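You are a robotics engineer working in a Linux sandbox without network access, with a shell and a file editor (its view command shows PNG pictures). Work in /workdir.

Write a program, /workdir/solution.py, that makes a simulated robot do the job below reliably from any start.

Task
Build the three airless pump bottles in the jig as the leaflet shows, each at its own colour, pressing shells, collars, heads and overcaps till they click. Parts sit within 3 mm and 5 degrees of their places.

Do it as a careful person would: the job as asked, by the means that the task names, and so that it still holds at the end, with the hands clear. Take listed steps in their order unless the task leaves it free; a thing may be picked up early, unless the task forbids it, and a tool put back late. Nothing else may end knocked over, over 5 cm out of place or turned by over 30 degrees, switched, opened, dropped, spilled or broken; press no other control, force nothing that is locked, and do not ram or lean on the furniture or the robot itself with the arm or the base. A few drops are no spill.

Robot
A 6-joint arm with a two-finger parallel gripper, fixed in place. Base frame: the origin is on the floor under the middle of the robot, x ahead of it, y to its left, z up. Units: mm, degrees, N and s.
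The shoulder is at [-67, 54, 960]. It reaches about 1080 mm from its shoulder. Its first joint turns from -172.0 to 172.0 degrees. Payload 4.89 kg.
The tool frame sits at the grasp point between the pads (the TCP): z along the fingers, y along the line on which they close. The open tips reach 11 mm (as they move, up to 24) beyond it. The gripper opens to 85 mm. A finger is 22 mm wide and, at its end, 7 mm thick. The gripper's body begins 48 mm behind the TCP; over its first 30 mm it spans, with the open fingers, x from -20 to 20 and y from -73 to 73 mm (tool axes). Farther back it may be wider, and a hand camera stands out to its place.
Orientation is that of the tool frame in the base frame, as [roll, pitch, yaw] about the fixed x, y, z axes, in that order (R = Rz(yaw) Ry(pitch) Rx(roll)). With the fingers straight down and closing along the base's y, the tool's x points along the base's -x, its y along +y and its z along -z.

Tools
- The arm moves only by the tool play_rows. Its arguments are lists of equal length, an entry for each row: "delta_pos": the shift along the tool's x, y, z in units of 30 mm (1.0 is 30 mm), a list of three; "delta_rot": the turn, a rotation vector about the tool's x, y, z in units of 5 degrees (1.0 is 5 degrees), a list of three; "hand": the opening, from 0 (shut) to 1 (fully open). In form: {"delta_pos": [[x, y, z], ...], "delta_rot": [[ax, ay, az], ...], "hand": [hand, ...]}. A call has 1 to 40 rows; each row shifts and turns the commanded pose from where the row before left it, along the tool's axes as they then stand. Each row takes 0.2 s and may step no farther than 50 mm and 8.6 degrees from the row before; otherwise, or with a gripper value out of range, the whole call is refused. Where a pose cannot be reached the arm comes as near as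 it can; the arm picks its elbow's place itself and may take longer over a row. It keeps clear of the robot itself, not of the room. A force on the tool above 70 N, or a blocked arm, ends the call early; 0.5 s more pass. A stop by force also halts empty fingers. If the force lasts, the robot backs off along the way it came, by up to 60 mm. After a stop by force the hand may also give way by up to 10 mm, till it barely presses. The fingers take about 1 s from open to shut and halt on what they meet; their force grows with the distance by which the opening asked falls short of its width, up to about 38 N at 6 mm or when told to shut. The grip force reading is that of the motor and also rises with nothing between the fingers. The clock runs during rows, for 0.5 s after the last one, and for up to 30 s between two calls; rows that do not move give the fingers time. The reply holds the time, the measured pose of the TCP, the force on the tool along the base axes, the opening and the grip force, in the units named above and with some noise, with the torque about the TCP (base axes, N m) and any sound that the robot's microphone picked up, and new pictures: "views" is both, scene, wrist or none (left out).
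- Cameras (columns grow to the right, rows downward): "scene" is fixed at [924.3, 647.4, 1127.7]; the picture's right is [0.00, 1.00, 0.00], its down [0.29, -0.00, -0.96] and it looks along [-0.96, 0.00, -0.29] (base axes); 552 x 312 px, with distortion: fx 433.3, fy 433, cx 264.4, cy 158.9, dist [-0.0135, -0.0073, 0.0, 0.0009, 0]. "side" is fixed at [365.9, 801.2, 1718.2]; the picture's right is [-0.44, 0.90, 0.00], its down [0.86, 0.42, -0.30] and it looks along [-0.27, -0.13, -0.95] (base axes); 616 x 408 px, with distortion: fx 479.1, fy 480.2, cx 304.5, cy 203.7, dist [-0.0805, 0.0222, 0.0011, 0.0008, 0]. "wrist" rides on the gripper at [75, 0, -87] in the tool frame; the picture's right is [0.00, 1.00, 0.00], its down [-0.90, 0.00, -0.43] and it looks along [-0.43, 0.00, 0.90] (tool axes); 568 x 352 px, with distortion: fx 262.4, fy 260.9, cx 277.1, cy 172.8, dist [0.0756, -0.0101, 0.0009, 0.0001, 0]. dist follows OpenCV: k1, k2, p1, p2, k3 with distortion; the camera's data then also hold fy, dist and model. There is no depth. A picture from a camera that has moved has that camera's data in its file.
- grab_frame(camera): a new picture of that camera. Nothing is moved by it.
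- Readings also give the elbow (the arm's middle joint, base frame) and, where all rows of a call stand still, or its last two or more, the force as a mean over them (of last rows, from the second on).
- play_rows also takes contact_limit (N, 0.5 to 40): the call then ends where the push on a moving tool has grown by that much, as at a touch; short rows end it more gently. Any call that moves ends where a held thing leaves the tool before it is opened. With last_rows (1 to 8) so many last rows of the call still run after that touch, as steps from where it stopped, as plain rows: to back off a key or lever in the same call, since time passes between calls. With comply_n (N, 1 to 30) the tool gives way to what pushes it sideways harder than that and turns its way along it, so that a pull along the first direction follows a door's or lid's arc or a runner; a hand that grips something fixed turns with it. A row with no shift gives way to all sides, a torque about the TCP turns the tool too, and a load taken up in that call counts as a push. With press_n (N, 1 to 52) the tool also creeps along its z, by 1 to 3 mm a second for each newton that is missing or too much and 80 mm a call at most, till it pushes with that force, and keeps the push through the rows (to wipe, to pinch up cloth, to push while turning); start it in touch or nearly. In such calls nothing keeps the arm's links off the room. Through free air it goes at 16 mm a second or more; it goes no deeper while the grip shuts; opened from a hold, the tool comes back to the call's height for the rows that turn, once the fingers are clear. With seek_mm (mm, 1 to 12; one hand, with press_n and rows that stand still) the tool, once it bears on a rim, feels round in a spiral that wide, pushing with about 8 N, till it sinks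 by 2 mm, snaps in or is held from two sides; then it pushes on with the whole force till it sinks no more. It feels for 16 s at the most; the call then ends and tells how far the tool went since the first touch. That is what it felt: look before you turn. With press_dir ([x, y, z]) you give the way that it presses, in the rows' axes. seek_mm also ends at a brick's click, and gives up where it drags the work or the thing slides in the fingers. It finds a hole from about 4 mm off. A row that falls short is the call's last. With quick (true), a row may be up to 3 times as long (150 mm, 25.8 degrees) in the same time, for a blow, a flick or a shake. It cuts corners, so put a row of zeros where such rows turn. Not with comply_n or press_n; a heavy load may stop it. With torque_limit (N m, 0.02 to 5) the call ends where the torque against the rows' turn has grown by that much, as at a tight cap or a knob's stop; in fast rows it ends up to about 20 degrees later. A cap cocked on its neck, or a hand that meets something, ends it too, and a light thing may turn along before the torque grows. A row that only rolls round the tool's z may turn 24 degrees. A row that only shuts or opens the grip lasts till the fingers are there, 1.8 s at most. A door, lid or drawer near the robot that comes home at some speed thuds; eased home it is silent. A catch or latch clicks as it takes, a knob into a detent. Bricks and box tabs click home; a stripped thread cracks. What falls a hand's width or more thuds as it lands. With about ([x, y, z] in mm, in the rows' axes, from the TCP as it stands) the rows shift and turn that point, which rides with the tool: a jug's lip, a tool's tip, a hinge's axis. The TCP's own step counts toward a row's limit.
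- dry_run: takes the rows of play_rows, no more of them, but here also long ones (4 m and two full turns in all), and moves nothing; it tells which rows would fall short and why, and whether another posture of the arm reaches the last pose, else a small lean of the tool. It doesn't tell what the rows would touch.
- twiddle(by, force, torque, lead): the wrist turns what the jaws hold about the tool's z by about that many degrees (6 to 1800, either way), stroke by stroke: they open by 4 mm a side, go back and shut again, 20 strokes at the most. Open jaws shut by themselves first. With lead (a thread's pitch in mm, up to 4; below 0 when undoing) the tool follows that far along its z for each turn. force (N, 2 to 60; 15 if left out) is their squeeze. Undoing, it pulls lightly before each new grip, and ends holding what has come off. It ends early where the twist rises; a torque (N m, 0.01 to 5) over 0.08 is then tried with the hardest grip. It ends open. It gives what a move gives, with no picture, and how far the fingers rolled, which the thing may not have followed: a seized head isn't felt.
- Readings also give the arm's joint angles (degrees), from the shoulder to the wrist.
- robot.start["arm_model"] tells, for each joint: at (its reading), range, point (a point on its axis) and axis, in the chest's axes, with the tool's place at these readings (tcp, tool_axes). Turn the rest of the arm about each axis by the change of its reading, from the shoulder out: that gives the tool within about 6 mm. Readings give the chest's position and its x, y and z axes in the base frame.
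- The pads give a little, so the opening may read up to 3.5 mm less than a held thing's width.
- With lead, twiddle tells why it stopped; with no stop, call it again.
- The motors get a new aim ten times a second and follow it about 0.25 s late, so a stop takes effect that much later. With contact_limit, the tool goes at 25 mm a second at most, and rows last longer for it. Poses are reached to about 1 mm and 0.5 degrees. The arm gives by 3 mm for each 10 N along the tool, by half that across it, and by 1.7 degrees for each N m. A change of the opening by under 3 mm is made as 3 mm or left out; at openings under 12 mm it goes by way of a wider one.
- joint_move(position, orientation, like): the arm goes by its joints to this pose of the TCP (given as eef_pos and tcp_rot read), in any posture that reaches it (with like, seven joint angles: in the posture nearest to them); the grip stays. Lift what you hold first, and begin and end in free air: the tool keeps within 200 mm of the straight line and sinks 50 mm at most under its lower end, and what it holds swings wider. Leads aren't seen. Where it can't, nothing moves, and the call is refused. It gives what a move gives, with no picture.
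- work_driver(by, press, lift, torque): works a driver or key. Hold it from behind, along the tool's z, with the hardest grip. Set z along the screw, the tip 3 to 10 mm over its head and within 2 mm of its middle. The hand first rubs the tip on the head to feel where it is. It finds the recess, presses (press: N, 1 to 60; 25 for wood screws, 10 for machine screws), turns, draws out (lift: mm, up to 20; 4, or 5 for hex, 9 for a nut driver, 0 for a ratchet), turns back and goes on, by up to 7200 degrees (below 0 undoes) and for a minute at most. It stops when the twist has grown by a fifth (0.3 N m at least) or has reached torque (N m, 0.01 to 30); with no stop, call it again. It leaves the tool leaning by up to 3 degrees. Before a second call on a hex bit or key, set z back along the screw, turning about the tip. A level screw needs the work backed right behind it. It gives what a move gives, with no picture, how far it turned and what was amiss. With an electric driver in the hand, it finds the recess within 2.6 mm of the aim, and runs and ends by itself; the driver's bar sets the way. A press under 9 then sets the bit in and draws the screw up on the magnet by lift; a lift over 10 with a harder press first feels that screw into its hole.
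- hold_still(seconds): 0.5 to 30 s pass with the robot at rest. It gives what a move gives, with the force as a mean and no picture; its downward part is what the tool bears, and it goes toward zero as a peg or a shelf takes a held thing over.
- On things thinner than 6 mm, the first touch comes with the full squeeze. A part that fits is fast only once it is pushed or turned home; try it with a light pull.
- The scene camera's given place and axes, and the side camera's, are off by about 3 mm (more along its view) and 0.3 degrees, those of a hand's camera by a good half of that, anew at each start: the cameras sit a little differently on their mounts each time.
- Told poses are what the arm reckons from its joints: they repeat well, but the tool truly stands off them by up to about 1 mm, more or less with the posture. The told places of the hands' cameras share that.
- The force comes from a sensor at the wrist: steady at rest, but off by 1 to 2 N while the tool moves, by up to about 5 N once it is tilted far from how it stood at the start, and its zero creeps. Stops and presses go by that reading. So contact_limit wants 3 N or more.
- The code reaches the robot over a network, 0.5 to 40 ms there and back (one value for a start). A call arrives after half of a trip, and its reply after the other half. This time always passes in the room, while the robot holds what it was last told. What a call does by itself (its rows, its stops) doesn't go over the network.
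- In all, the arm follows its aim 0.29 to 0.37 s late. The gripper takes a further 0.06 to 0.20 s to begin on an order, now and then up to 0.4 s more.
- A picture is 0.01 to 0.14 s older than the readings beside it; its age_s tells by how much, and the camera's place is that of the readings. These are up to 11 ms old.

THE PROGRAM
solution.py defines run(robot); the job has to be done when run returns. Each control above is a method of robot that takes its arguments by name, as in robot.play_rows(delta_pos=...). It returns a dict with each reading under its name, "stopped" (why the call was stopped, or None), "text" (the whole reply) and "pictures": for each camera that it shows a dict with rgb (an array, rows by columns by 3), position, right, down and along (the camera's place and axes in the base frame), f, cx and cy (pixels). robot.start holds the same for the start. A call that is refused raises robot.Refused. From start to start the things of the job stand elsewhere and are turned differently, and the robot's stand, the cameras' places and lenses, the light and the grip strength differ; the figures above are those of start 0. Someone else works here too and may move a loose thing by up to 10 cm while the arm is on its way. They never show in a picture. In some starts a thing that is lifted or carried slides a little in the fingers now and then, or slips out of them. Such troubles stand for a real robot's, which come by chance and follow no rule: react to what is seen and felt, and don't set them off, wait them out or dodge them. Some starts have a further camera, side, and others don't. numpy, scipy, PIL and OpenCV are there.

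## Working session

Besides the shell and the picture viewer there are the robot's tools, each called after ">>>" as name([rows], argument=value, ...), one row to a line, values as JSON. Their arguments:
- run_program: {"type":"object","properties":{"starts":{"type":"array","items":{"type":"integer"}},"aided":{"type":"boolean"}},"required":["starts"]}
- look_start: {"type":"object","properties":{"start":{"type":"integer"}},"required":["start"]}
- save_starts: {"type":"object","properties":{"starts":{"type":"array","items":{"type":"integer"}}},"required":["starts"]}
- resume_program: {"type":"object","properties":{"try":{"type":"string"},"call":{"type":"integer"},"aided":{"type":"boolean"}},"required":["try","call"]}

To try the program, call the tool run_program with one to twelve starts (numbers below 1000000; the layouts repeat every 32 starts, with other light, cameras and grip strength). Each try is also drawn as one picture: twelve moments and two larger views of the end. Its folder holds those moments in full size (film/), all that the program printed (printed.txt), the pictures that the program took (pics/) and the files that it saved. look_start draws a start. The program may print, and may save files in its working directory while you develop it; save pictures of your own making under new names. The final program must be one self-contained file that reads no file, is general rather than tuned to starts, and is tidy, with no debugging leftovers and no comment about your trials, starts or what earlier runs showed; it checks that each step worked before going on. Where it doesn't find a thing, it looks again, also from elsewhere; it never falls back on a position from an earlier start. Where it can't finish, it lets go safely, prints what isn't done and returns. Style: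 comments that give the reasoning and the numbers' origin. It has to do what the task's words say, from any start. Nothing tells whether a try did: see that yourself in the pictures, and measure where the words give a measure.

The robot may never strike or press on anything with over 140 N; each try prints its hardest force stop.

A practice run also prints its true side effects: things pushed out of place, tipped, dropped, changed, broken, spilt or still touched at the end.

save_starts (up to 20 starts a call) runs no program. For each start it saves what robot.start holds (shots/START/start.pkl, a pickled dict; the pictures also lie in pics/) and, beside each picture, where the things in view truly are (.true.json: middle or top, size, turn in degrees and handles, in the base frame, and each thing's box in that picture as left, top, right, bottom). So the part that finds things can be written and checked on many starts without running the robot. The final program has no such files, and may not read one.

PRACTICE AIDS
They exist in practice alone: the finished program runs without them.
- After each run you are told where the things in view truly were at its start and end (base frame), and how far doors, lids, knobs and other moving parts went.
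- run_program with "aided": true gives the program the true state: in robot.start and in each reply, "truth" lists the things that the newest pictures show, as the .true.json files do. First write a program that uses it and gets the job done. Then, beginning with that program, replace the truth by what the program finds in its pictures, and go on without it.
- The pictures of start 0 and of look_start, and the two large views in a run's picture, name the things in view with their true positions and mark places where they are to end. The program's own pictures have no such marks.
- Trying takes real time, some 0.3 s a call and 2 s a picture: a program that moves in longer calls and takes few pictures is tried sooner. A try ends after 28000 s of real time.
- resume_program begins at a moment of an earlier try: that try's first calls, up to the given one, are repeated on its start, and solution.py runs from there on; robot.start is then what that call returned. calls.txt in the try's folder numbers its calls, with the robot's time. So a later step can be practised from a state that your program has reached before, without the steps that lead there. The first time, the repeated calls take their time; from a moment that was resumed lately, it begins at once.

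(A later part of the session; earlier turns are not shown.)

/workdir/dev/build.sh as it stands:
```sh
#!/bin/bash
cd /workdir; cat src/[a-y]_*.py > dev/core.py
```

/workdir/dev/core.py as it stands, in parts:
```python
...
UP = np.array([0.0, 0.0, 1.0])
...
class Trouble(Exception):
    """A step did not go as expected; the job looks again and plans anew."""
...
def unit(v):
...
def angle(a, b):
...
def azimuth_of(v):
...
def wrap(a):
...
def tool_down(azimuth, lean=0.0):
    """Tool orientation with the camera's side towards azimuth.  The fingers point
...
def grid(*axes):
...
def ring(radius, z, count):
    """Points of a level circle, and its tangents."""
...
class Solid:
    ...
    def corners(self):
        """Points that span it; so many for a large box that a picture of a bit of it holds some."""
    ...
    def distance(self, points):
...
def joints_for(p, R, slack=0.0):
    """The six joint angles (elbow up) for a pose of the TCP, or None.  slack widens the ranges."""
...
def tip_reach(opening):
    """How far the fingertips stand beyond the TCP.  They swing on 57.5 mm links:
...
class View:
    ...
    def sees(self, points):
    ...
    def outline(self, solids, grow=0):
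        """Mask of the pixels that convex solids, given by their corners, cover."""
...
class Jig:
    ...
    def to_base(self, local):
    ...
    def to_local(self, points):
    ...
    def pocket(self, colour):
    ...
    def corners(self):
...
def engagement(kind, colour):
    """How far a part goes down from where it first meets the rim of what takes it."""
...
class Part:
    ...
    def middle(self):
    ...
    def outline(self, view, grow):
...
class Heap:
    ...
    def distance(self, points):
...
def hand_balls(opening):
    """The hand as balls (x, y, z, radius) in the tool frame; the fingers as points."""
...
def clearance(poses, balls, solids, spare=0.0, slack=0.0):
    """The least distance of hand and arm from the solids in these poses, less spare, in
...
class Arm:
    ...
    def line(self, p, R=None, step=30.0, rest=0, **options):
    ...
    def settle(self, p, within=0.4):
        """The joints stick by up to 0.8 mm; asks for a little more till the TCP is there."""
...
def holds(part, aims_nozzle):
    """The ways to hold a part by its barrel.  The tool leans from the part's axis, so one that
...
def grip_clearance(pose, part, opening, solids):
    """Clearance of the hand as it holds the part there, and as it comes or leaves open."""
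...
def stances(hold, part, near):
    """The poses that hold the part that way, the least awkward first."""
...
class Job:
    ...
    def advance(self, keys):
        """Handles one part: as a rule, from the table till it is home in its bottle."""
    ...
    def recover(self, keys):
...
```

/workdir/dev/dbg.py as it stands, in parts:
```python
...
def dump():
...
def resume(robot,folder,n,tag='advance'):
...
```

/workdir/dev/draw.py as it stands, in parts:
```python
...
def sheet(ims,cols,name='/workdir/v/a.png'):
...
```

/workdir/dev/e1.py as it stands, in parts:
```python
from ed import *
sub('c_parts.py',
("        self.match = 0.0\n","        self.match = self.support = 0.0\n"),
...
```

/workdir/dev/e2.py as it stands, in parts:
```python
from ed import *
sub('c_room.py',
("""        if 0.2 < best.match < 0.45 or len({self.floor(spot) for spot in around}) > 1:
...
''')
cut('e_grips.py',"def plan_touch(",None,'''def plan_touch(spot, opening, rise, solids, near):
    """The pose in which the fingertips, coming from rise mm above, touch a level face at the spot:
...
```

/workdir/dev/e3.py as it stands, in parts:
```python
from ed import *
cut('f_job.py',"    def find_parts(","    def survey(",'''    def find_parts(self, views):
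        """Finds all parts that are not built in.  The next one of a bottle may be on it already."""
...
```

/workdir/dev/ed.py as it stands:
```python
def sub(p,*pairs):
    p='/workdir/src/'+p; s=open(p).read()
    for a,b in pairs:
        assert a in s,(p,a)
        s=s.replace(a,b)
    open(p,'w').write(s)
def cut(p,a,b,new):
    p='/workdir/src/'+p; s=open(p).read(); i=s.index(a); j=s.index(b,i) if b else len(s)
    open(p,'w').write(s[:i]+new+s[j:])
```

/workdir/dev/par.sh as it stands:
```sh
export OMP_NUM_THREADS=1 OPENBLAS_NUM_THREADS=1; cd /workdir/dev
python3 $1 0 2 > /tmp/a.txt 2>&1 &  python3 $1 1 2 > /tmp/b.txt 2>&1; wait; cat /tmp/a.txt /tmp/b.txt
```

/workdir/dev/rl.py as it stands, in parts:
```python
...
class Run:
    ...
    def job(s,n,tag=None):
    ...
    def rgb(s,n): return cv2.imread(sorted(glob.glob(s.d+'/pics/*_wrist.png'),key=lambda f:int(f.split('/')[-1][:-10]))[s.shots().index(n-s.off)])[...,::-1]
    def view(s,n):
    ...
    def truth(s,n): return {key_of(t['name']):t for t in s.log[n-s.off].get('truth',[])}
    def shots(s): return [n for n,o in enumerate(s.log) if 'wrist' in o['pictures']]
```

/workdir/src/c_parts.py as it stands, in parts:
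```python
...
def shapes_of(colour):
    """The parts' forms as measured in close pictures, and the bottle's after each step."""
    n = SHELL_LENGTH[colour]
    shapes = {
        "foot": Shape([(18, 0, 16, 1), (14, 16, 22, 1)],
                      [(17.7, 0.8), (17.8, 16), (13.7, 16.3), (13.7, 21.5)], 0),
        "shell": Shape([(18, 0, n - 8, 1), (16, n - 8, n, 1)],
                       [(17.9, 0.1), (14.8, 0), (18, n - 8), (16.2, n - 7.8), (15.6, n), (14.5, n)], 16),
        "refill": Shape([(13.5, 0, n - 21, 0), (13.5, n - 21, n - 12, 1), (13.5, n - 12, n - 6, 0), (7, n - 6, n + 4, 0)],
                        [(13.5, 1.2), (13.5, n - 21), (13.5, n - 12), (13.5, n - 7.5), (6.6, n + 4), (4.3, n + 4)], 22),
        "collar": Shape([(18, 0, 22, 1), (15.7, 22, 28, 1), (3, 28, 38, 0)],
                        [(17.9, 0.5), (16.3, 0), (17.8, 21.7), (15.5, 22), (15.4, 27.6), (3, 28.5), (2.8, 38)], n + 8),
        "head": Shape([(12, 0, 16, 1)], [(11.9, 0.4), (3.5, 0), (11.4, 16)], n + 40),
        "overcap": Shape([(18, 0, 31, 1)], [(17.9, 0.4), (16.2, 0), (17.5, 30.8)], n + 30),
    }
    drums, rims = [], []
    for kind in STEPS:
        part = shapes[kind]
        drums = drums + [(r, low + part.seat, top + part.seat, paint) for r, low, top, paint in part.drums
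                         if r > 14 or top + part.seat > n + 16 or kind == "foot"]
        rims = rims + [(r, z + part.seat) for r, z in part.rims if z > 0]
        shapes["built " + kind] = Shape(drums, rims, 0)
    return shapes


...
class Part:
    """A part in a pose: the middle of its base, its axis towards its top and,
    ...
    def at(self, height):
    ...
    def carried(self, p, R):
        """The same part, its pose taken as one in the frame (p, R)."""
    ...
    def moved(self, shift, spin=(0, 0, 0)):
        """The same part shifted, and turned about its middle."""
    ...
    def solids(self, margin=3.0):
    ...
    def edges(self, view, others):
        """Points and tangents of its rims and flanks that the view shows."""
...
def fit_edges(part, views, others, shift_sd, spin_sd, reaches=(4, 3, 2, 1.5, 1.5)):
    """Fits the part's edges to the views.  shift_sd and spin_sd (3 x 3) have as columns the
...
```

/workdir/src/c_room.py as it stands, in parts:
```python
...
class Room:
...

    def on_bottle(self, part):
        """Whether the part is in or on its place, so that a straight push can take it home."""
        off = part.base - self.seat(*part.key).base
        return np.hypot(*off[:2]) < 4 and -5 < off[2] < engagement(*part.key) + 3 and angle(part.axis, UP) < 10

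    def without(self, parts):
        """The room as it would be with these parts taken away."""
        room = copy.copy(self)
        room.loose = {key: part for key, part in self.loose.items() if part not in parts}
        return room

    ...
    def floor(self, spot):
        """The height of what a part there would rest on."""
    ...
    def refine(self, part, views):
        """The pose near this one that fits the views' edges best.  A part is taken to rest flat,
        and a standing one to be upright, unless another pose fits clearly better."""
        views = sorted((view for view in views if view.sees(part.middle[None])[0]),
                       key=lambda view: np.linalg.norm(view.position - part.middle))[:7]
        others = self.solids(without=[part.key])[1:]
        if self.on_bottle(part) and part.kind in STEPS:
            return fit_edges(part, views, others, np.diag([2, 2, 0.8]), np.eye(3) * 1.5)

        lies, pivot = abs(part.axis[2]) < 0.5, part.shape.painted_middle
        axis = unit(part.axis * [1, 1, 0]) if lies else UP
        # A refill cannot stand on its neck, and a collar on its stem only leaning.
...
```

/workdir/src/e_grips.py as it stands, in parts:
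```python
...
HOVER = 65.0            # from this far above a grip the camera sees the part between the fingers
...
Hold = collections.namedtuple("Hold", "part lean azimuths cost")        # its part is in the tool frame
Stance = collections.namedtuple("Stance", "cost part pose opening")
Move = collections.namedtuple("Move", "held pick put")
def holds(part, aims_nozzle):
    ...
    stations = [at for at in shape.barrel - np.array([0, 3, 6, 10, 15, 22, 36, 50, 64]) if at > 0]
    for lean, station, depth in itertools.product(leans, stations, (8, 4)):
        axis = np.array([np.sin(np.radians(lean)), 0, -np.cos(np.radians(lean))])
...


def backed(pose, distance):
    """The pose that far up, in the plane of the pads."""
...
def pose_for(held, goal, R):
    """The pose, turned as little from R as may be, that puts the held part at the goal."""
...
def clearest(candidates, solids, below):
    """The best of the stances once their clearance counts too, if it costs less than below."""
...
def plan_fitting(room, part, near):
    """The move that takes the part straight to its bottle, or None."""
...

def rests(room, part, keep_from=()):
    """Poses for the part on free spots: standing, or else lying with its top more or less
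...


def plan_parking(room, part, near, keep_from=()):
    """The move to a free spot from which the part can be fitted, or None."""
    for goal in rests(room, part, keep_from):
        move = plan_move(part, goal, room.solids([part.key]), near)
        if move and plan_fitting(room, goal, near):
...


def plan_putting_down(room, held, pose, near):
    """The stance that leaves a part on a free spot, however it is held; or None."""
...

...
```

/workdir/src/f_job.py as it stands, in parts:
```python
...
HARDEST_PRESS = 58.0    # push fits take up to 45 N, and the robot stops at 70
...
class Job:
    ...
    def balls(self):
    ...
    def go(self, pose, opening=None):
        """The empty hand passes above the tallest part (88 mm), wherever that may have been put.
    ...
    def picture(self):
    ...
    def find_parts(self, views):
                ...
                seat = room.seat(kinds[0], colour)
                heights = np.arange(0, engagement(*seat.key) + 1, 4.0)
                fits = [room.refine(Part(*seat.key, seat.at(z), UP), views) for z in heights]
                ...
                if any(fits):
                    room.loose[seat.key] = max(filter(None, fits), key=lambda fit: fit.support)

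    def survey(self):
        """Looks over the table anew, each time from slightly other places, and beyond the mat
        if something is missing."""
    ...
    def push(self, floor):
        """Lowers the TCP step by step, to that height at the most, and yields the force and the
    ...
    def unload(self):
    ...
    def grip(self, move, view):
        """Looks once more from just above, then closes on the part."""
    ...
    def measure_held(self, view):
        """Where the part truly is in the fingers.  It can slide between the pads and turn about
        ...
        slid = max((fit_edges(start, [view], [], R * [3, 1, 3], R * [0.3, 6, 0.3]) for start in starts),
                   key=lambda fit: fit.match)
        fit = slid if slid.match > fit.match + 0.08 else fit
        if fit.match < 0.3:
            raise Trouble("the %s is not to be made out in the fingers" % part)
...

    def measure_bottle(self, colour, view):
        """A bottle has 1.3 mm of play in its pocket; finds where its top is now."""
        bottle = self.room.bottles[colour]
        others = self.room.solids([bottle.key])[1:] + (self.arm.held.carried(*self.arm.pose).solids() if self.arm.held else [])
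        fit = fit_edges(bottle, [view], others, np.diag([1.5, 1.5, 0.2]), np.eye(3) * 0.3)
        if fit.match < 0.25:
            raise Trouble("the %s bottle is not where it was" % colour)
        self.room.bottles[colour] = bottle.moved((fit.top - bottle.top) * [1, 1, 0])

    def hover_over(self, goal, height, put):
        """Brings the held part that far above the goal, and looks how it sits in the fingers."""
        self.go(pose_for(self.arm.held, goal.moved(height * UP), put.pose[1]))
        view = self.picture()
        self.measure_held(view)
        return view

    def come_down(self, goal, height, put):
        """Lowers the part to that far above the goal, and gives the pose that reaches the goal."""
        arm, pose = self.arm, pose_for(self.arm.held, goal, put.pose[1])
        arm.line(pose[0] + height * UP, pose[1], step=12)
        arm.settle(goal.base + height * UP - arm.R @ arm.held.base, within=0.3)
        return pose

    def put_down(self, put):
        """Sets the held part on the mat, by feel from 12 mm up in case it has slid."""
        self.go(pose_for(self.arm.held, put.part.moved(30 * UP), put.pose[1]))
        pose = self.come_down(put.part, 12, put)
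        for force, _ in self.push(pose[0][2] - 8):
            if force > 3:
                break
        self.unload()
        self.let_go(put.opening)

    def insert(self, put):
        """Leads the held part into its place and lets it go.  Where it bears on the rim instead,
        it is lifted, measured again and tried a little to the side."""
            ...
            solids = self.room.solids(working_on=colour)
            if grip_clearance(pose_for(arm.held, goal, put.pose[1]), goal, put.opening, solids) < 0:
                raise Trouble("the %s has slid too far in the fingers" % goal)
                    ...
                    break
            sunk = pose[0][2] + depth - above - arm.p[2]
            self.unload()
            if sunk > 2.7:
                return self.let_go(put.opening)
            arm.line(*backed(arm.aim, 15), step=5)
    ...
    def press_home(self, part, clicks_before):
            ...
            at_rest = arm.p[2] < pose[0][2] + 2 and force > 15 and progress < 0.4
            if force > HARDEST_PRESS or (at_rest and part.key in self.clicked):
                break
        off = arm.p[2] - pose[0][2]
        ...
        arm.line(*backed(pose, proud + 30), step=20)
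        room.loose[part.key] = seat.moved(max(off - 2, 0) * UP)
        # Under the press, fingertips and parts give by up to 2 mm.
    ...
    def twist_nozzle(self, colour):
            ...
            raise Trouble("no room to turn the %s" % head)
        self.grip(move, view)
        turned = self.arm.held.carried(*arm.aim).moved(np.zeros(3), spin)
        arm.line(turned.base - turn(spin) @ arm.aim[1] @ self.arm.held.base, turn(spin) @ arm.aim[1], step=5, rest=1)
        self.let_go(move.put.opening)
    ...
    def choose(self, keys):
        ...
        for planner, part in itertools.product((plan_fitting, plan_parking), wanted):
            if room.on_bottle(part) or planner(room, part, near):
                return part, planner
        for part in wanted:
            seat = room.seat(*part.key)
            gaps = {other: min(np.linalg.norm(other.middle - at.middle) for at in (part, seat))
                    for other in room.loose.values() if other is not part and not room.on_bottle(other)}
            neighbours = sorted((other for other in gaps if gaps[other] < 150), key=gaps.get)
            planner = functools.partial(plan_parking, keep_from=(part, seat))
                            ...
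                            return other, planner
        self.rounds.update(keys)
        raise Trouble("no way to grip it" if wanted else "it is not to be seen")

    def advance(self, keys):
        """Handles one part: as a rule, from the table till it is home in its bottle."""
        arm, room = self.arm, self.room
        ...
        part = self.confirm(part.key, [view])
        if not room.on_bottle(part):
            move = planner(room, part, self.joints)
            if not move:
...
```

```bash
cd /workdir/dev; python3 - <<'E'
from ed import *
sub('c_parts.py',("[(17.7, 0.8), (17.8, 16), (13.7, 16.3), (13.7, 21.5)]","[(17.7, 0.8), (17.6, 16), (13.7, 16.3), (13.5, 21)]"),
("[(13.5, 1.2), (13.5, n - 21), (13.5, n - 12), (13.5, n - 7.5), (6.6, n + 4), (4.3, n + 4)]","[(13.5, 1.2), (13.3, n - 21), (13.3, n - 12), (13.4, n - 7.7), (6.6, n + 4), (4.3, n + 4)]"),
("(15.4, 27.6)","(15.2, 27.9)"),("(11.4, 16)","(10.9, 16)"))
E
bash build.sh; cat > t_x.py <<'E'
from rl import *
rows=[];B=[]
for d in sorted(glob.glob('/workdir/runs/016_*'))[int(sys.argv[1])::2]:
    r=Run(d); T={}; shots=r.shots(); hk={n for n,t in r.keys if t=='held'}
    for n in shots:
        T.update(r.truth(n))
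        if n not in hk: continue
        j=r.job(n,'held'); h=j['held']; room=j['room']; v=r.view(n); R=v.hand[1]
        part=Part(*h.key,h.base,h.axis).carried(*v.hand[:2])
        fit = fit_edges(part, [v], [], R * [1.2, 1, 0.6], R * [0.3, 0.7, 0.3], (3, 2, 1.5, 1.5))
        starts = [part.moved(R @ [x, 0, z], R[:, 1] * spin) for x, z, spin in grid([-4, 0, 4], [0, 4, 9], [-10, 0, 10])]
        slid = max((fit_edges(s, [v], [], R * [3, 1, 3], R * [0.3, 6, 0.3]) for s in starts), key=lambda f: f.support)
        t=r.truth(n).get(h.key)
        e=lambda f:'%s %.1f'%((f.at(f.shape.length/2)-t['centre'])@R,angle(f.axis,UP)-t['tilt']) if t else ''
        if slid.match>fit.match+.06: print(d[-7:],n,part,'L%.0f'%np.degrees(np.arctan2(h.axis[0],-h.axis[2])),'%.2f %.2f'%(fit.match,slid.match),'tight',e(fit),'slid',e(slid),'d',(slid.base-fit.base)@R)
        c=h.colour
        if c in room.bottles and np.linalg.norm((part.middle-room.jig.pocket(c))[:2])<10:
            b=room.bottles[c]; b=Part(*b.key,room.jig.pocket(c),UP); others=room.solids([b.key])[1:]+fit.solids()
            F=[fit_edges(b.moved(s),[v],others,np.diag([1.,1.,.3]),np.eye(3)*.2,(2,1.5,1.5)) for s in [np.zeros(3),*ring(1.5,0,6)[0]]]
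            f=max(F,key=lambda f:f.support); N=len(f.edges(v,others)[0]); off=(f.top-b.top)[:2]
            B.append((f.match,np.linalg.norm(off),N))
            if f.match<.48 or np.linalg.norm(off)>1.8: print('   B',d[-7:],n,b,'%.2f'%f.match,N,off,(np.array(T['foot',c]['centre'])-b.base)[:2])
print(np.percentile(B,[0,10,50,90,100],axis=0).round(2).tolist())
E
time bash par.sh t_x.py
```

```text
   B start31 299 pink built shell 0.00 0 [0. 0.] [ 0. -0.]
start31 684 purple collar L-7 0.37 0.57 tight [-2.3  0.6  0.7] -7.2 slid [-1.5  0.6  0.4] -2.6 d [-0.7 -0.1 -0.2]
start31 742 purple collar L-8 0.44 0.59 tight [-0.9 -0.2  0.7] -4.1 slid [-1.1 -0.2  0.8] -2.2 d [-0.8  0.   0.2]
   B start43 418 purple built shell 0.57 90 [-1.1 -1.5] [-0.2 -0.2]
start43 470 pink collar L0 0.50 0.57 tight [ 0.2 -0.3  0.6] 1.0 slid [-0.1 -0.3  1. ] 2.1 d [0.  0.  0.4]
start43 649 teal head L0 0.66 0.73 tight [-0.5 -0.3  0.7] 0.3 slid [ 0.5 -0.5 -0.6] 0.2 d [ 1.  -0.1 -1.3]
   B start52 284 pink built shell 0.44 148 [-0.9 -0.1] [-0.9  0.1]
   B start52 327 teal built shell 0.43 158 [ 0.  -0.1] [-0.5  0.6]
   B start52 379 purple built shell 0.44 129 [-1.   2.5] [-0.2  1.1]
   B start52 435 pink built refill 0.48 212 [0.6 0.1] [0.1 0.1]
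start52 540 purple collar L15 0.58 0.66 tight [-0.5  0.9  1.8] -3.3 slid [-1.   0.9  2. ] -0.7 d [-1.3 -0.  -0. ]
start52 551 purple collar L15 0.58 0.67 tight [-1.7  1.   1.9] -3.4 slid [-2.   0.9  1.9] -0.9 d [-1.1 -0.1 -0.3]
   B start52 801 purple built collar 0.47 224 [ 0.1 -0.2] [-0.2  0.1]
   B start52 884 teal built head 0.59 105 [-1.4  1.6] [0.5 0.6]
   B start52 898 teal built head 0.00 0 [0. 0.] [0.5 0.6]
   B start52 942 purple built head 0.44 238 [-0.2  0.8] [-0.2  0.1]
start59 529 purple collar L-8 0.57 0.63 tight [0.5 0.4 1. ] 0.9 slid [0.5 0.4 1. ] 1.9 d [ 0.3 -0.  -0. ]
[[0.0, 0.0, 0.0], [0.51, 0.34, 90.0], [0.6, 0.85, 195.5], [0.68, 1.43, 228.7], [0.77, 2.65, 240.0]]
   B start36 440 pink built shell 0.42 165 [ 0.1 -0.2] [-1.4 -0.9]
   B start36 486 pink built refill 0.45 203 [-0.2  0.3] [-1.4  0.1]
start57 123 purple foot L8 0.35 0.49 tight [ 0.5  1.1 -1.1] -5.5 slid [-0.3  1.6  0.2] -0.7 d [0.1 0.5 1.4]
   B start57 197 teal built foot 0.46 96 [-0.7 -0.3] [-1.   0.9]
   B start57 238 purple built foot 0.44 100 [ 0.2 -0.3] [-0.   0.1]
   B start57 279 pink built shell 0.43 195 [0.2 0.6] [-1.   0.8]
   B start57 331 teal built shell 0.50 109 [0.4 2.3] [-0.   0.9]
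start57 383 purple refill L105 0.52 0.58 tight [ 0.8 -0.5  0.3] -0.6 slid [ 1.  -0.5 -0.2] -2.2 d [ 0.  -0.1  0.7]
   B start57 556 pink built refill 0.46 203 [0.7 1.1] [-0.   1.8]
start57 598 teal collar L-0 0.45 0.52 tight [-0.5 -1.1  0.4] 0.7 slid [-2.  -1.2  1.7] 2.2 d [-0.6 -0.2  1.3]
   B start57 855 teal built head 0.47 233 [0.6 0.8] [-0.   0.9]
start61 122 purple foot L-8 0.43 0.61 tight [ 0.6 -1.7 -2.8] 0.2 slid [-0.5 -1.7 -0.6] 0.9 d [-1.2 -0.1  2.2]
start61 217 purple shell L65 0.22 0.46 tight [-1.4  0.1 -3.3] -4.3 slid [ 0.2  0.5 -0.9] 0.2 d [ 0.3  0.1 -0.8]
start61 353 teal refill L35 0.41 0.50 tight [-0.1  0.6 -0.8] 0.2 slid [-1.1  0.8  6.2] 6.3 d [2.1 0.2 9. ]
   B start61 353 teal built shell 0.00 0 [0. 0.] [-1.2  1.3]
start61 564 teal collar L0 0.19 0.55 tight [ 0.8 -1.4  3.5] 0.3 slid [-1.  -1.6  1. ] 2.0 d [-1.1 -0.2 -2.5]
[[0.0, 0.0, 0.0], [0.46, 0.21, 98.4], [0.56, 0.82, 198.0], [0.64, 1.11, 227.0], [0.79, 2.37, 236.0]]
real	0m22.224s
user	0m37.777s
sys	0m0.433s
```

```bash
cd /workdir/dev; cat > t_x.py <<'E'
from rl import *
r=Run('016_start57'); j=r.job(427,'advance'); room=j['room']; p=room.loose['refill','purple']; jig=room.jig
print(jig.to_local(p.base),p.axis@jig.R,p.match); L=room.clutter[0]; print(jig.to_local(L.corners())[[0,-1]],L.distance(np.array([p.base,p.top])))
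print([(n,r.log[n]['eef_pos'],r.log[n]['width']) for n in range(404,409)])
vs=sorted((n for n in r.shots() if 407<n<=426),key=lambda n:np.linalg.norm(r.view(n).position-p.middle)+1000*(not r.view(n).sees(p.middle[None])[0]))[:2]
ims=[]
for n in vs:
    v=r.view(n); im=np.ascontiguousarray(r.rgb(n)[...,::-1])
    for m in (p.outline(v,0),v.outline([room.backdrop[0]])):
        cs,_=cv2.findContours(np.uint8(m),cv2.RETR_EXTERNAL,cv2.CHAIN_APPROX_NONE); cv2.drawContours(im,cs,-1,(0,255,0),1)
    ims.append(im)
sheet(ims,2)
near=joints_for(jig.to_base([0,-100,150]),tool_down(-90)); S=room.solids([p.key]); out=[]
for h in holds(p,False):
    for s in stances(h,p,near)[:2]: out.append((round(grip_clearance(s.pose,p,36.,S),2),h.lean,round(s.cost,1),h.part.base.round().tolist()))
print(sorted(out)[-5:])
E
python3 t_x.py
```

```text
[-69.5 126.7 -14.9] [-1.  0. -0.] 0.457088042228818
[[-135.   135.   -28. ]
 [ 300.   407.7  175.3]] [13.6 25.7]
[(404, [227.8, 689.2, 775.6], 43.2), (405, [227.9, 689.2, 775.9], 26.0), (406, [227.8, 688.8, 805.2], 26.0), (407, [461.4, 699.0, 915.7], 0.0), (408, [444.1, 684.7, 948.5], 0.0)]
[(np.float64(0.09), 55, np.float64(1.0), [-64.0, 0.0, 65.0]), (np.float64(0.12), -90, np.float64(1.4), [78.0, 0.0, 20.0]), (np.float64(0.12), 90, np.float64(1.4), [-78.0, 0.0, 20.0]), (np.float64(0.16), -45, np.float64(1.4), [55.0, 0.0, 75.0]), (np.float64(0.16), 45, np.float64(1.5), [-55.0, 0.0, 75.0])]
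```

View /workdir/v/a.png

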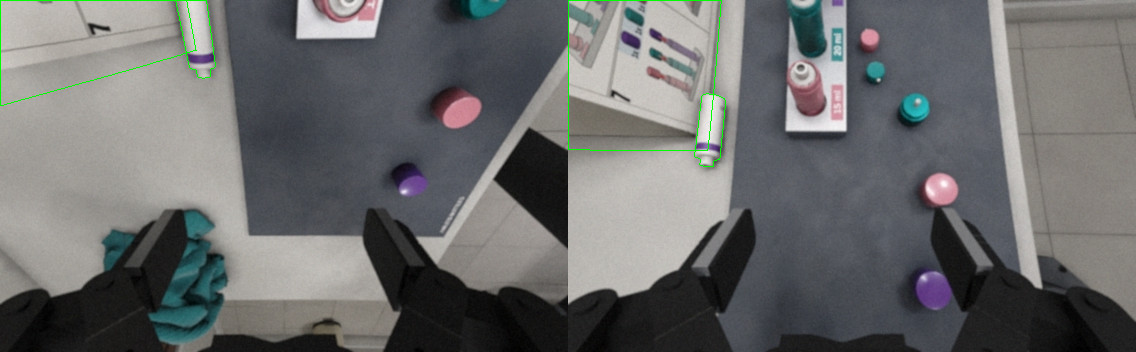

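```bash
cd /workdir/dev; cat > e4.py <<'E'
from ed import *
cut('c_room.py',"    def on_bottle(","    def without(",'''    def on_bottle(self, part):
        """Whether the part is in its place, or perched on the rim of it."""
        off = part.base - self.seat(*part.key).base
        return np.hypot(*off[:2]) < 6 and -5 < off[2] < engagement(*part.key) + 6 and angle(part.axis, UP) < 15

    def entered(self, part):
        """Whether it is past that rim, so that a straight push takes it home."""
        return self.on_bottle(part) and part.base[2] < self.seat(*part.key).base[2] + engagement(*part.key) - 2.7

''')
sub('c_room.py',("np.diag([2, 2, 0.8]), np.eye(3) * 1.5)","np.diag([2, 2, 1.0]), np.eye(3) * 1.5)"))
sub('e_grips.py',
("def plan_putting_down(",'''def plan_dragging(room, part, near):
    """A lying part may be too close to something for a finger to fit between.  Then the fingertips
    straddle its back, 44 degrees down either side, and draw it across to where it can be gripped."""
    radius, solids = part.shape.radius, room.solids([part.key])
    opening, astride = 1.4 * radius, []
    for lean in (90, 75, 105, 60, 120) if abs(part.axis[2]) < 0.2 else ():
        axis = np.array([np.sin(np.radians(lean)), 0, -np.cos(np.radians(lean))])
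        edge = np.array([11 * np.sign(lean - 90), 0, tip_reach(opening)])
        held = Part(*part.key, edge + 0.71 * radius * np.cross(axis, [0, 1, 0]) - part.shape.barrel / 2 * axis, axis)
        astride += stances(Hold(held, lean, np.arange(0, 360, 8), 0.0), part, near)
    for distance in (40, -40, 60, -60, 28, -28, 20, -20, 16, -16, 12, -12) if astride else ():
        shift = distance * unit(np.cross(UP, part.axis))
        goal, shares = part.moved(shift), np.linspace(0, 1, 5)
        swept = np.vstack([part.moved(share * shift + UP).balls()[:, :3] for share in shares[1:]])
        if min(solid.distance(swept).min() for solid in solids) < -1 or room.floor(goal.middle) != room.floor(part.middle):
            continue
        for pick in sorted(astride, key=lambda stance: stance.cost):
            p, R = pick.pose
            way = [backed((p + share * shift, R), up) for share in shares for up in (0, 30, HOVER)]
            if clearance(way, hand_balls(opening), solids) >= 1:
                if plan_fitting(room, goal, near) or plan_parking(room, goal, near):
                    return Move(None, pick._replace(opening=opening), Stance(0.0, goal, (p + shift, R), opening))
                break
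    return None


def plan_putting_down('''))
sub('f_job.py',
("heights = np.arange(0, engagement(*seat.key) + 1, 4.0)","heights = np.arange(0, engagement(*seat.key) + 3, 3.0)"),
("""                   key=lambda fit: fit.match)
        fit = slid if slid.match > fit.match + 0.08 else fit
""","""                   key=lambda fit: fit.support)
        # More freedom alone wins up to a tenth of the edges.
        fit = slid if slid.match > fit.match + 0.11 else fit
"""),
("            if room.on_bottle(part) or planner(room, part, near):","            if room.entered(part) or planner(room, part, near):"),
("        if not room.on_bottle(part):\n            move = planner","        if not room.entered(part):\n            move = planner"),
("""            if not room.on_bottle(part):
                raise Trouble("the %s did not stay""","""            if not room.entered(part):
                raise Trouble("the %s did not stay"""),
("goal, put.opening, solids) < 0:","goal, put.opening, solids) < -2:"),
("""            sunk = pose[0][2] + depth - above - arm.p[2]
            self.unload()
            if sunk > 2.7:
""","""            entered = self.room.entered(arm.held.carried(*arm.pose))
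            self.unload()
            if entered:
"""),
("""            if force > HARDEST_PRESS or (at_rest and part.key in self.clicked):
""","""            on_rim = arm.p[2] > pose[0][2] + engagement(*part.key) - 1.5 and force > 25
            if force > HARDEST_PRESS or on_rim or (at_rest and part.key in self.clicked):
"""),
("seat.moved(max(off - 2, 0) * UP)","seat.moved(max(off, 0) * UP)"),
("""            self.grip(move, view)
            arm.line(*backed(arm.aim, 30), step=10)
""","""            if planner is plan_dragging:
                return self.drag(move)
            self.grip(move, view)
            arm.line(*backed(arm.aim, 30), step=10)
"""),
("    def insert(self, put):",'''    def drag(self, move):
        """Bears lightly on a lying part's back and draws it along."""
        arm, (p, R) = self.arm, move.pick.pose
        self.go(backed((p, R), HOVER), move.pick.opening)
        arm.line(p + 25 * UP)
        arm.line(p + 6 * UP, step=5, contact_limit=10)
        for force, _ in self.push(p[2] - 4):
            if force > 4:
                break
        arm.line(arm.aim[0] + move.put.pose[0] - p, step=3, contact_limit=15)
        self.room.loose[move.put.part.key] = move.put.part
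        arm.line(*backed(arm.aim, 15), step=3)
        arm.line(*backed(arm.aim, HOVER - 15))

    def insert(self, put):'''),
("""        for part in wanted:
            seat = room.seat(*part.key)
""","""        for part in wanted:
            if plan_dragging(room, part, near):
                return part, plan_dragging
            seat = room.seat(*part.key)
"""),
("""        self.rounds.update(keys)
        raise Trouble("no way to grip it" if wanted""","""        self.rounds.update(keys)
        for thing in room.clutter if wanted else ():
            # Card and cloth take no harm from a brush, so the hand may now come close to them.
            thing.margin = 2.0
        raise Trouble("no way to grip it" if wanted"""))
cut('f_job.py',"    def measure_bottle(","    def put_down(",'''    def measure_bottle(self, colour, view):
        """A bottle has 1.3 mm of play in its pocket; finds where its top is now.  Its many rims
        are easily taken for each other, so the fit starts from all round the pocket's middle."""
        bottle = Part(*self.room.bottles[colour].key, self.room.jig.pocket(colour), UP)
        others = self.room.solids([bottle.key])[1:] + self.arm.held.carried(*self.arm.pose).solids()
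        if len(bottle.edges(view, others)[0]) < 60:
            return
        fits = [fit_edges(bottle.moved(off), [view], others, np.diag([1, 1, 0.3]), np.eye(3) * 0.2, (2, 1.5, 1.5))
                for off in [np.zeros(3), *ring(1.5, 0, 6)[0]]]
        fit = max(fits, key=lambda fit: fit.match - 0.01 * np.sum((fit.top - bottle.top) ** 2))
        if fit.match < 0.25:
            raise Trouble("the %s bottle is not where it was" % colour)
        off = (fit.top - bottle.top) * [1, 1, 0]
        self.room.bottles[colour] = bottle.moved(unit(off) * min(np.linalg.norm(off), 1.8))

    def hover_over(self, goal, height, put):
        """Brings the held part that far above the goal, and looks how it sits in the fingers.
        A lean of up to 40 degrees takes the camera over the part; the hand then stays back to see past it."""
        p, R = pose_for(self.arm.held, goal.moved(height * UP), put.pose[1])
        lean = 90 - angle(R[:, 0], UP)
        self.go((p - unit(R[:, 0] * [1, 1, 0]) * 1.3 * lean * (0 < lean < 40), R))
        view = self.picture()
        self.measure_held(view)
        return view

    def come_down(self, goal, height, put):
        """Lowers the part to that far above the goal, and gives the pose that reaches the goal."""
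        arm, pose = self.arm, pose_for(self.arm.held, goal, put.pose[1])
        if np.linalg.norm((pose[0] - arm.p)[:2]) > 4:
            arm.line(np.r_[pose[0][:2], arm.aim[0][2]], step=15)
        arm.line(pose[0] + height * UP, pose[1], step=12)
        arm.settle(goal.base + height * UP - arm.R @ arm.held.base, within=0.3)
        return pose

''')
E
python3 e4.py && bash build.sh; cat > t_x.py <<'E'
from rl import *
import time
r=Run('016_start57'); j=r.job(427,'advance'); room=j['room']; p=room.loose['refill','purple']; jig=room.jig
near=joints_for(jig.to_base([0,-100,150]),tool_down(-90))
print(jig.to_local(room.mat.corners())[[0,-1]])
for m in (10,2):
    for t in room.clutter: t.margin=m
    t=time.time(); a=plan_fitting(room,p,near); b=plan_parking(room,p,near); mv=plan_dragging(room,p,near); print(m,a,b,time.time()-t)
    if mv: print(mv.pick.pose,mv.put.part.middle-p.middle,mv.pick.cost)
for d in sorted(glob.glob('/workdir/runs/016_*')):
    room=Run(d).job(40,'advance')['room']; L=room.clutter[0]; print(d[-2:],room.jig.to_local(room.mat.corners())[-1][1].round(),room.jig.to_local(L.corners())[0].round(),round(wrap(azimuth_of(L.R[:,0])-room.jig.yaw),1),end='; ')
E
python3 t_x.py
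```

```text
[[-440. -244.  -50.]
 [ 440.  100.  -20.]]
10 None None 22.859846830368042
2 None None 98.50691199302673
31 100.0 [-239.  169.  -28.] -3.8; 36 100.0 [-295.  122.  -28.] 2.5; 43 100.0 [-274.  135.  -28.] 3.8; 48 100.0 [-300.  154.  -28.] -2.5; 52 100.0 [-137.  114.  -28.] 12.5; 57 100.0 [-135.  135.  -28.] 0.0; 59 100.0 [-186.  111.  -28.] 3.8; 61 100.0 [-263.  191.  -28.] -7.5; 
```

```bash
cd /workdir/dev; cat > t_x.py <<'E'
from rl import *
r=Run('016_start57'); j=r.job(427,'advance'); room=j['room']; part=room.loose['refill','purple']; jig=room.jig
near=joints_for(jig.to_base([0,-100,150]),tool_down(-90))
for t in room.clutter: t.margin=2.
radius, solids = part.shape.radius, room.solids([part.key]); opening=1.4*radius; astride=[]
for lean in (90,75,105):
    axis = np.array([np.sin(np.radians(lean)), 0, -np.cos(np.radians(lean))])
    edge = np.array([11 * np.sign(lean - 90), 0, tip_reach(opening)])
    held = Part(*part.key, edge + 0.71 * radius * np.cross(axis, [0, 1, 0]) - part.shape.barrel / 2 * axis, axis)
    S=stances(Hold(held, lean, np.arange(0, 360, 8), 0.0), part, near)
    print(lean,held.middle,[(round(s.pose[1][2,1],2).item(),round(float(clearance([backed(s.pose,u) for u in (0,30,65)],hand_balls(opening),solids)),1)) for s in S], S[0].pose[0]-part.middle)
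across=unit(np.cross(UP,part.axis))
for dist in (-12,-16,12,16):
    g=part.moved(dist*across); sw=g.moved(UP).balls()[:,:3]; print(dist,jig.to_local(g.middle),min(s.distance(sw).min() for s in solids).round(1))
    if jig.to_local(g.middle)[1]<120:
        out=[]
        for h in holds(g,False):
            if h.lean in (90,45):
              for s in stances(h,g,near): out.append((round(float(grip_clearance(s.pose,g,36.,solids)),2),h.lean,round(s.pose[1][2,1].item(),2),round(float(clearance([s.pose],hand_balls(36.),solids[:3])),1)))
        print(sorted(out)[-4:])
E
python3 t_x.py
```

```text
90 [ 2.5  0.  33.9] [(0.07, 2.0), (0.21, 3.0), (0.34, 3.0)] [ 2.4 -2.4 33.9]
75 [-6.1  0.  33. ] [(0.07, 0.4), (0.21, 1.3), (0.34, 2.3)] [-14.5  -1.9  30.2]
105 [10.9  0.  34.3] [(0.21, 1.6), (0.34, 2.6)] [19.3 -6.6 29.7]
-12 [-110.8  139.3  -15. ] -10.6
-16 [-110.8  143.3  -15. ] -14.0
12 [-111.1  115.3  -15. ] 0.4
[(0.87, 90, 0.0, 1.7), (0.89, 90, 0.0, 1.7), (0.91, 90, 0.0, 1.7), (0.95, 90, 0.0, 1.8)]
16 [-111.2  111.3  -15. ] -0.7
[(0.87, 90, 0.0, 1.7), (0.89, 90, 0.0, 1.7), (0.91, 90, 0.0, 1.7), (0.95, 90, 0.0, 1.8)]
```

```bash
cd /workdir/dev; python3 - <<'E'
from ed import *
sub('e_grips.py',("itertools.product(leans, stations, (8, 4))","itertools.product(leans, stations, (8, 3))"),
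("def rests(room,",'''def can_grip(room, part, near):
    solids = room.solids([part.key])
    return any(clearest(stances(hold, part, near), solids, np.inf) for hold in holds(part, aims_nozzle=False))


def rests(room,'''),
("    for goal in rests(room, part, keep_from):\n","    for goal in rests(room, part, keep_from) if can_grip(room, part, near) else ():\n"),
("if plan_fitting(room, goal, near) or plan_parking(room, goal, near):","if can_grip(room, goal, near):"))
E
bash build.sh; cat > t_x.py <<'E'
from rl import *
import time
r=Run('016_start57'); j=r.job(427,'advance'); room=j['room']; p=room.loose['refill','purple']; jig=room.jig
near=joints_for(jig.to_base([0,-100,150]),tool_down(-90))
for m in (10,2):
    for t in room.clutter: t.margin=m
    t=time.time(); a=plan_fitting(room,p,near); b=plan_parking(room,p,near); mv=plan_dragging(room,p,near); print(m,a,b,round(time.time()-t))
    if mv: print(mv.pick.pose[0],mv.pick.pose[1][2],mv.put.part.middle-p.middle,mv.pick.cost, plan_fitting(room,mv.put.part,near) is not None,plan_parking(room,mv.put.part,near) is not None)
E
python3 t_x.py; cd ..; cat > solution.py <<'E'
import sys
sys.path.insert(0,'/workdir/dev')
import dbg, core, traceback
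def run(robot):
    job=dbg.resume(robot,'/workdir/runs/016_start57',426)
    try:
        keys=[('refill','purple')]
        for k in range(7):
            if job.done['purple']>2: break
            try:
                if job.unsure: job.recover(keys)
                job.advance(keys)
            except core.Trouble: job.unsure=True
    except Exception: print(traceback.format_exc()[-900:])
    finally: dbg.dump()
E
```

```text
10 None None 3
2 None None 5
[447.6 826.1 787.1] [-0.   0.1 -1. ] [ -0.3 -20.    0. ] 0.471721426455148 False True
```

```bash
cd /workdir; ls; cat solution.py; wc -l src/*.py; ls runs | tail -5
```

```text
dev
pics
runs
shots
solution.py
src
start0
v
import sys
sys.path.insert(0,'/workdir/dev')
import dbg, core, traceback
def run(robot):
    job=dbg.resume(robot,'/workdir/runs/016_start57',426)
    try:
        keys=[('refill','purple')]
        for k in range(7):
            if job.done['purple']>2: break
            try:
                if job.unsure: job.recover(keys)
                job.advance(keys)
            except core.Trouble: job.unsure=True
    except Exception: print(traceback.format_exc()[-900:])
    finally: dbg.dump()
  206 src/a_base.py
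  245 src/b_view.py
  244 src/c_parts.py
  276 src/c_room.py
  185 src/d_arm.py
  182 src/e_grips.py
  487 src/f_job.py
 1825 total
016_start48
016_start52
016_start57
016_start59
016_start61
```

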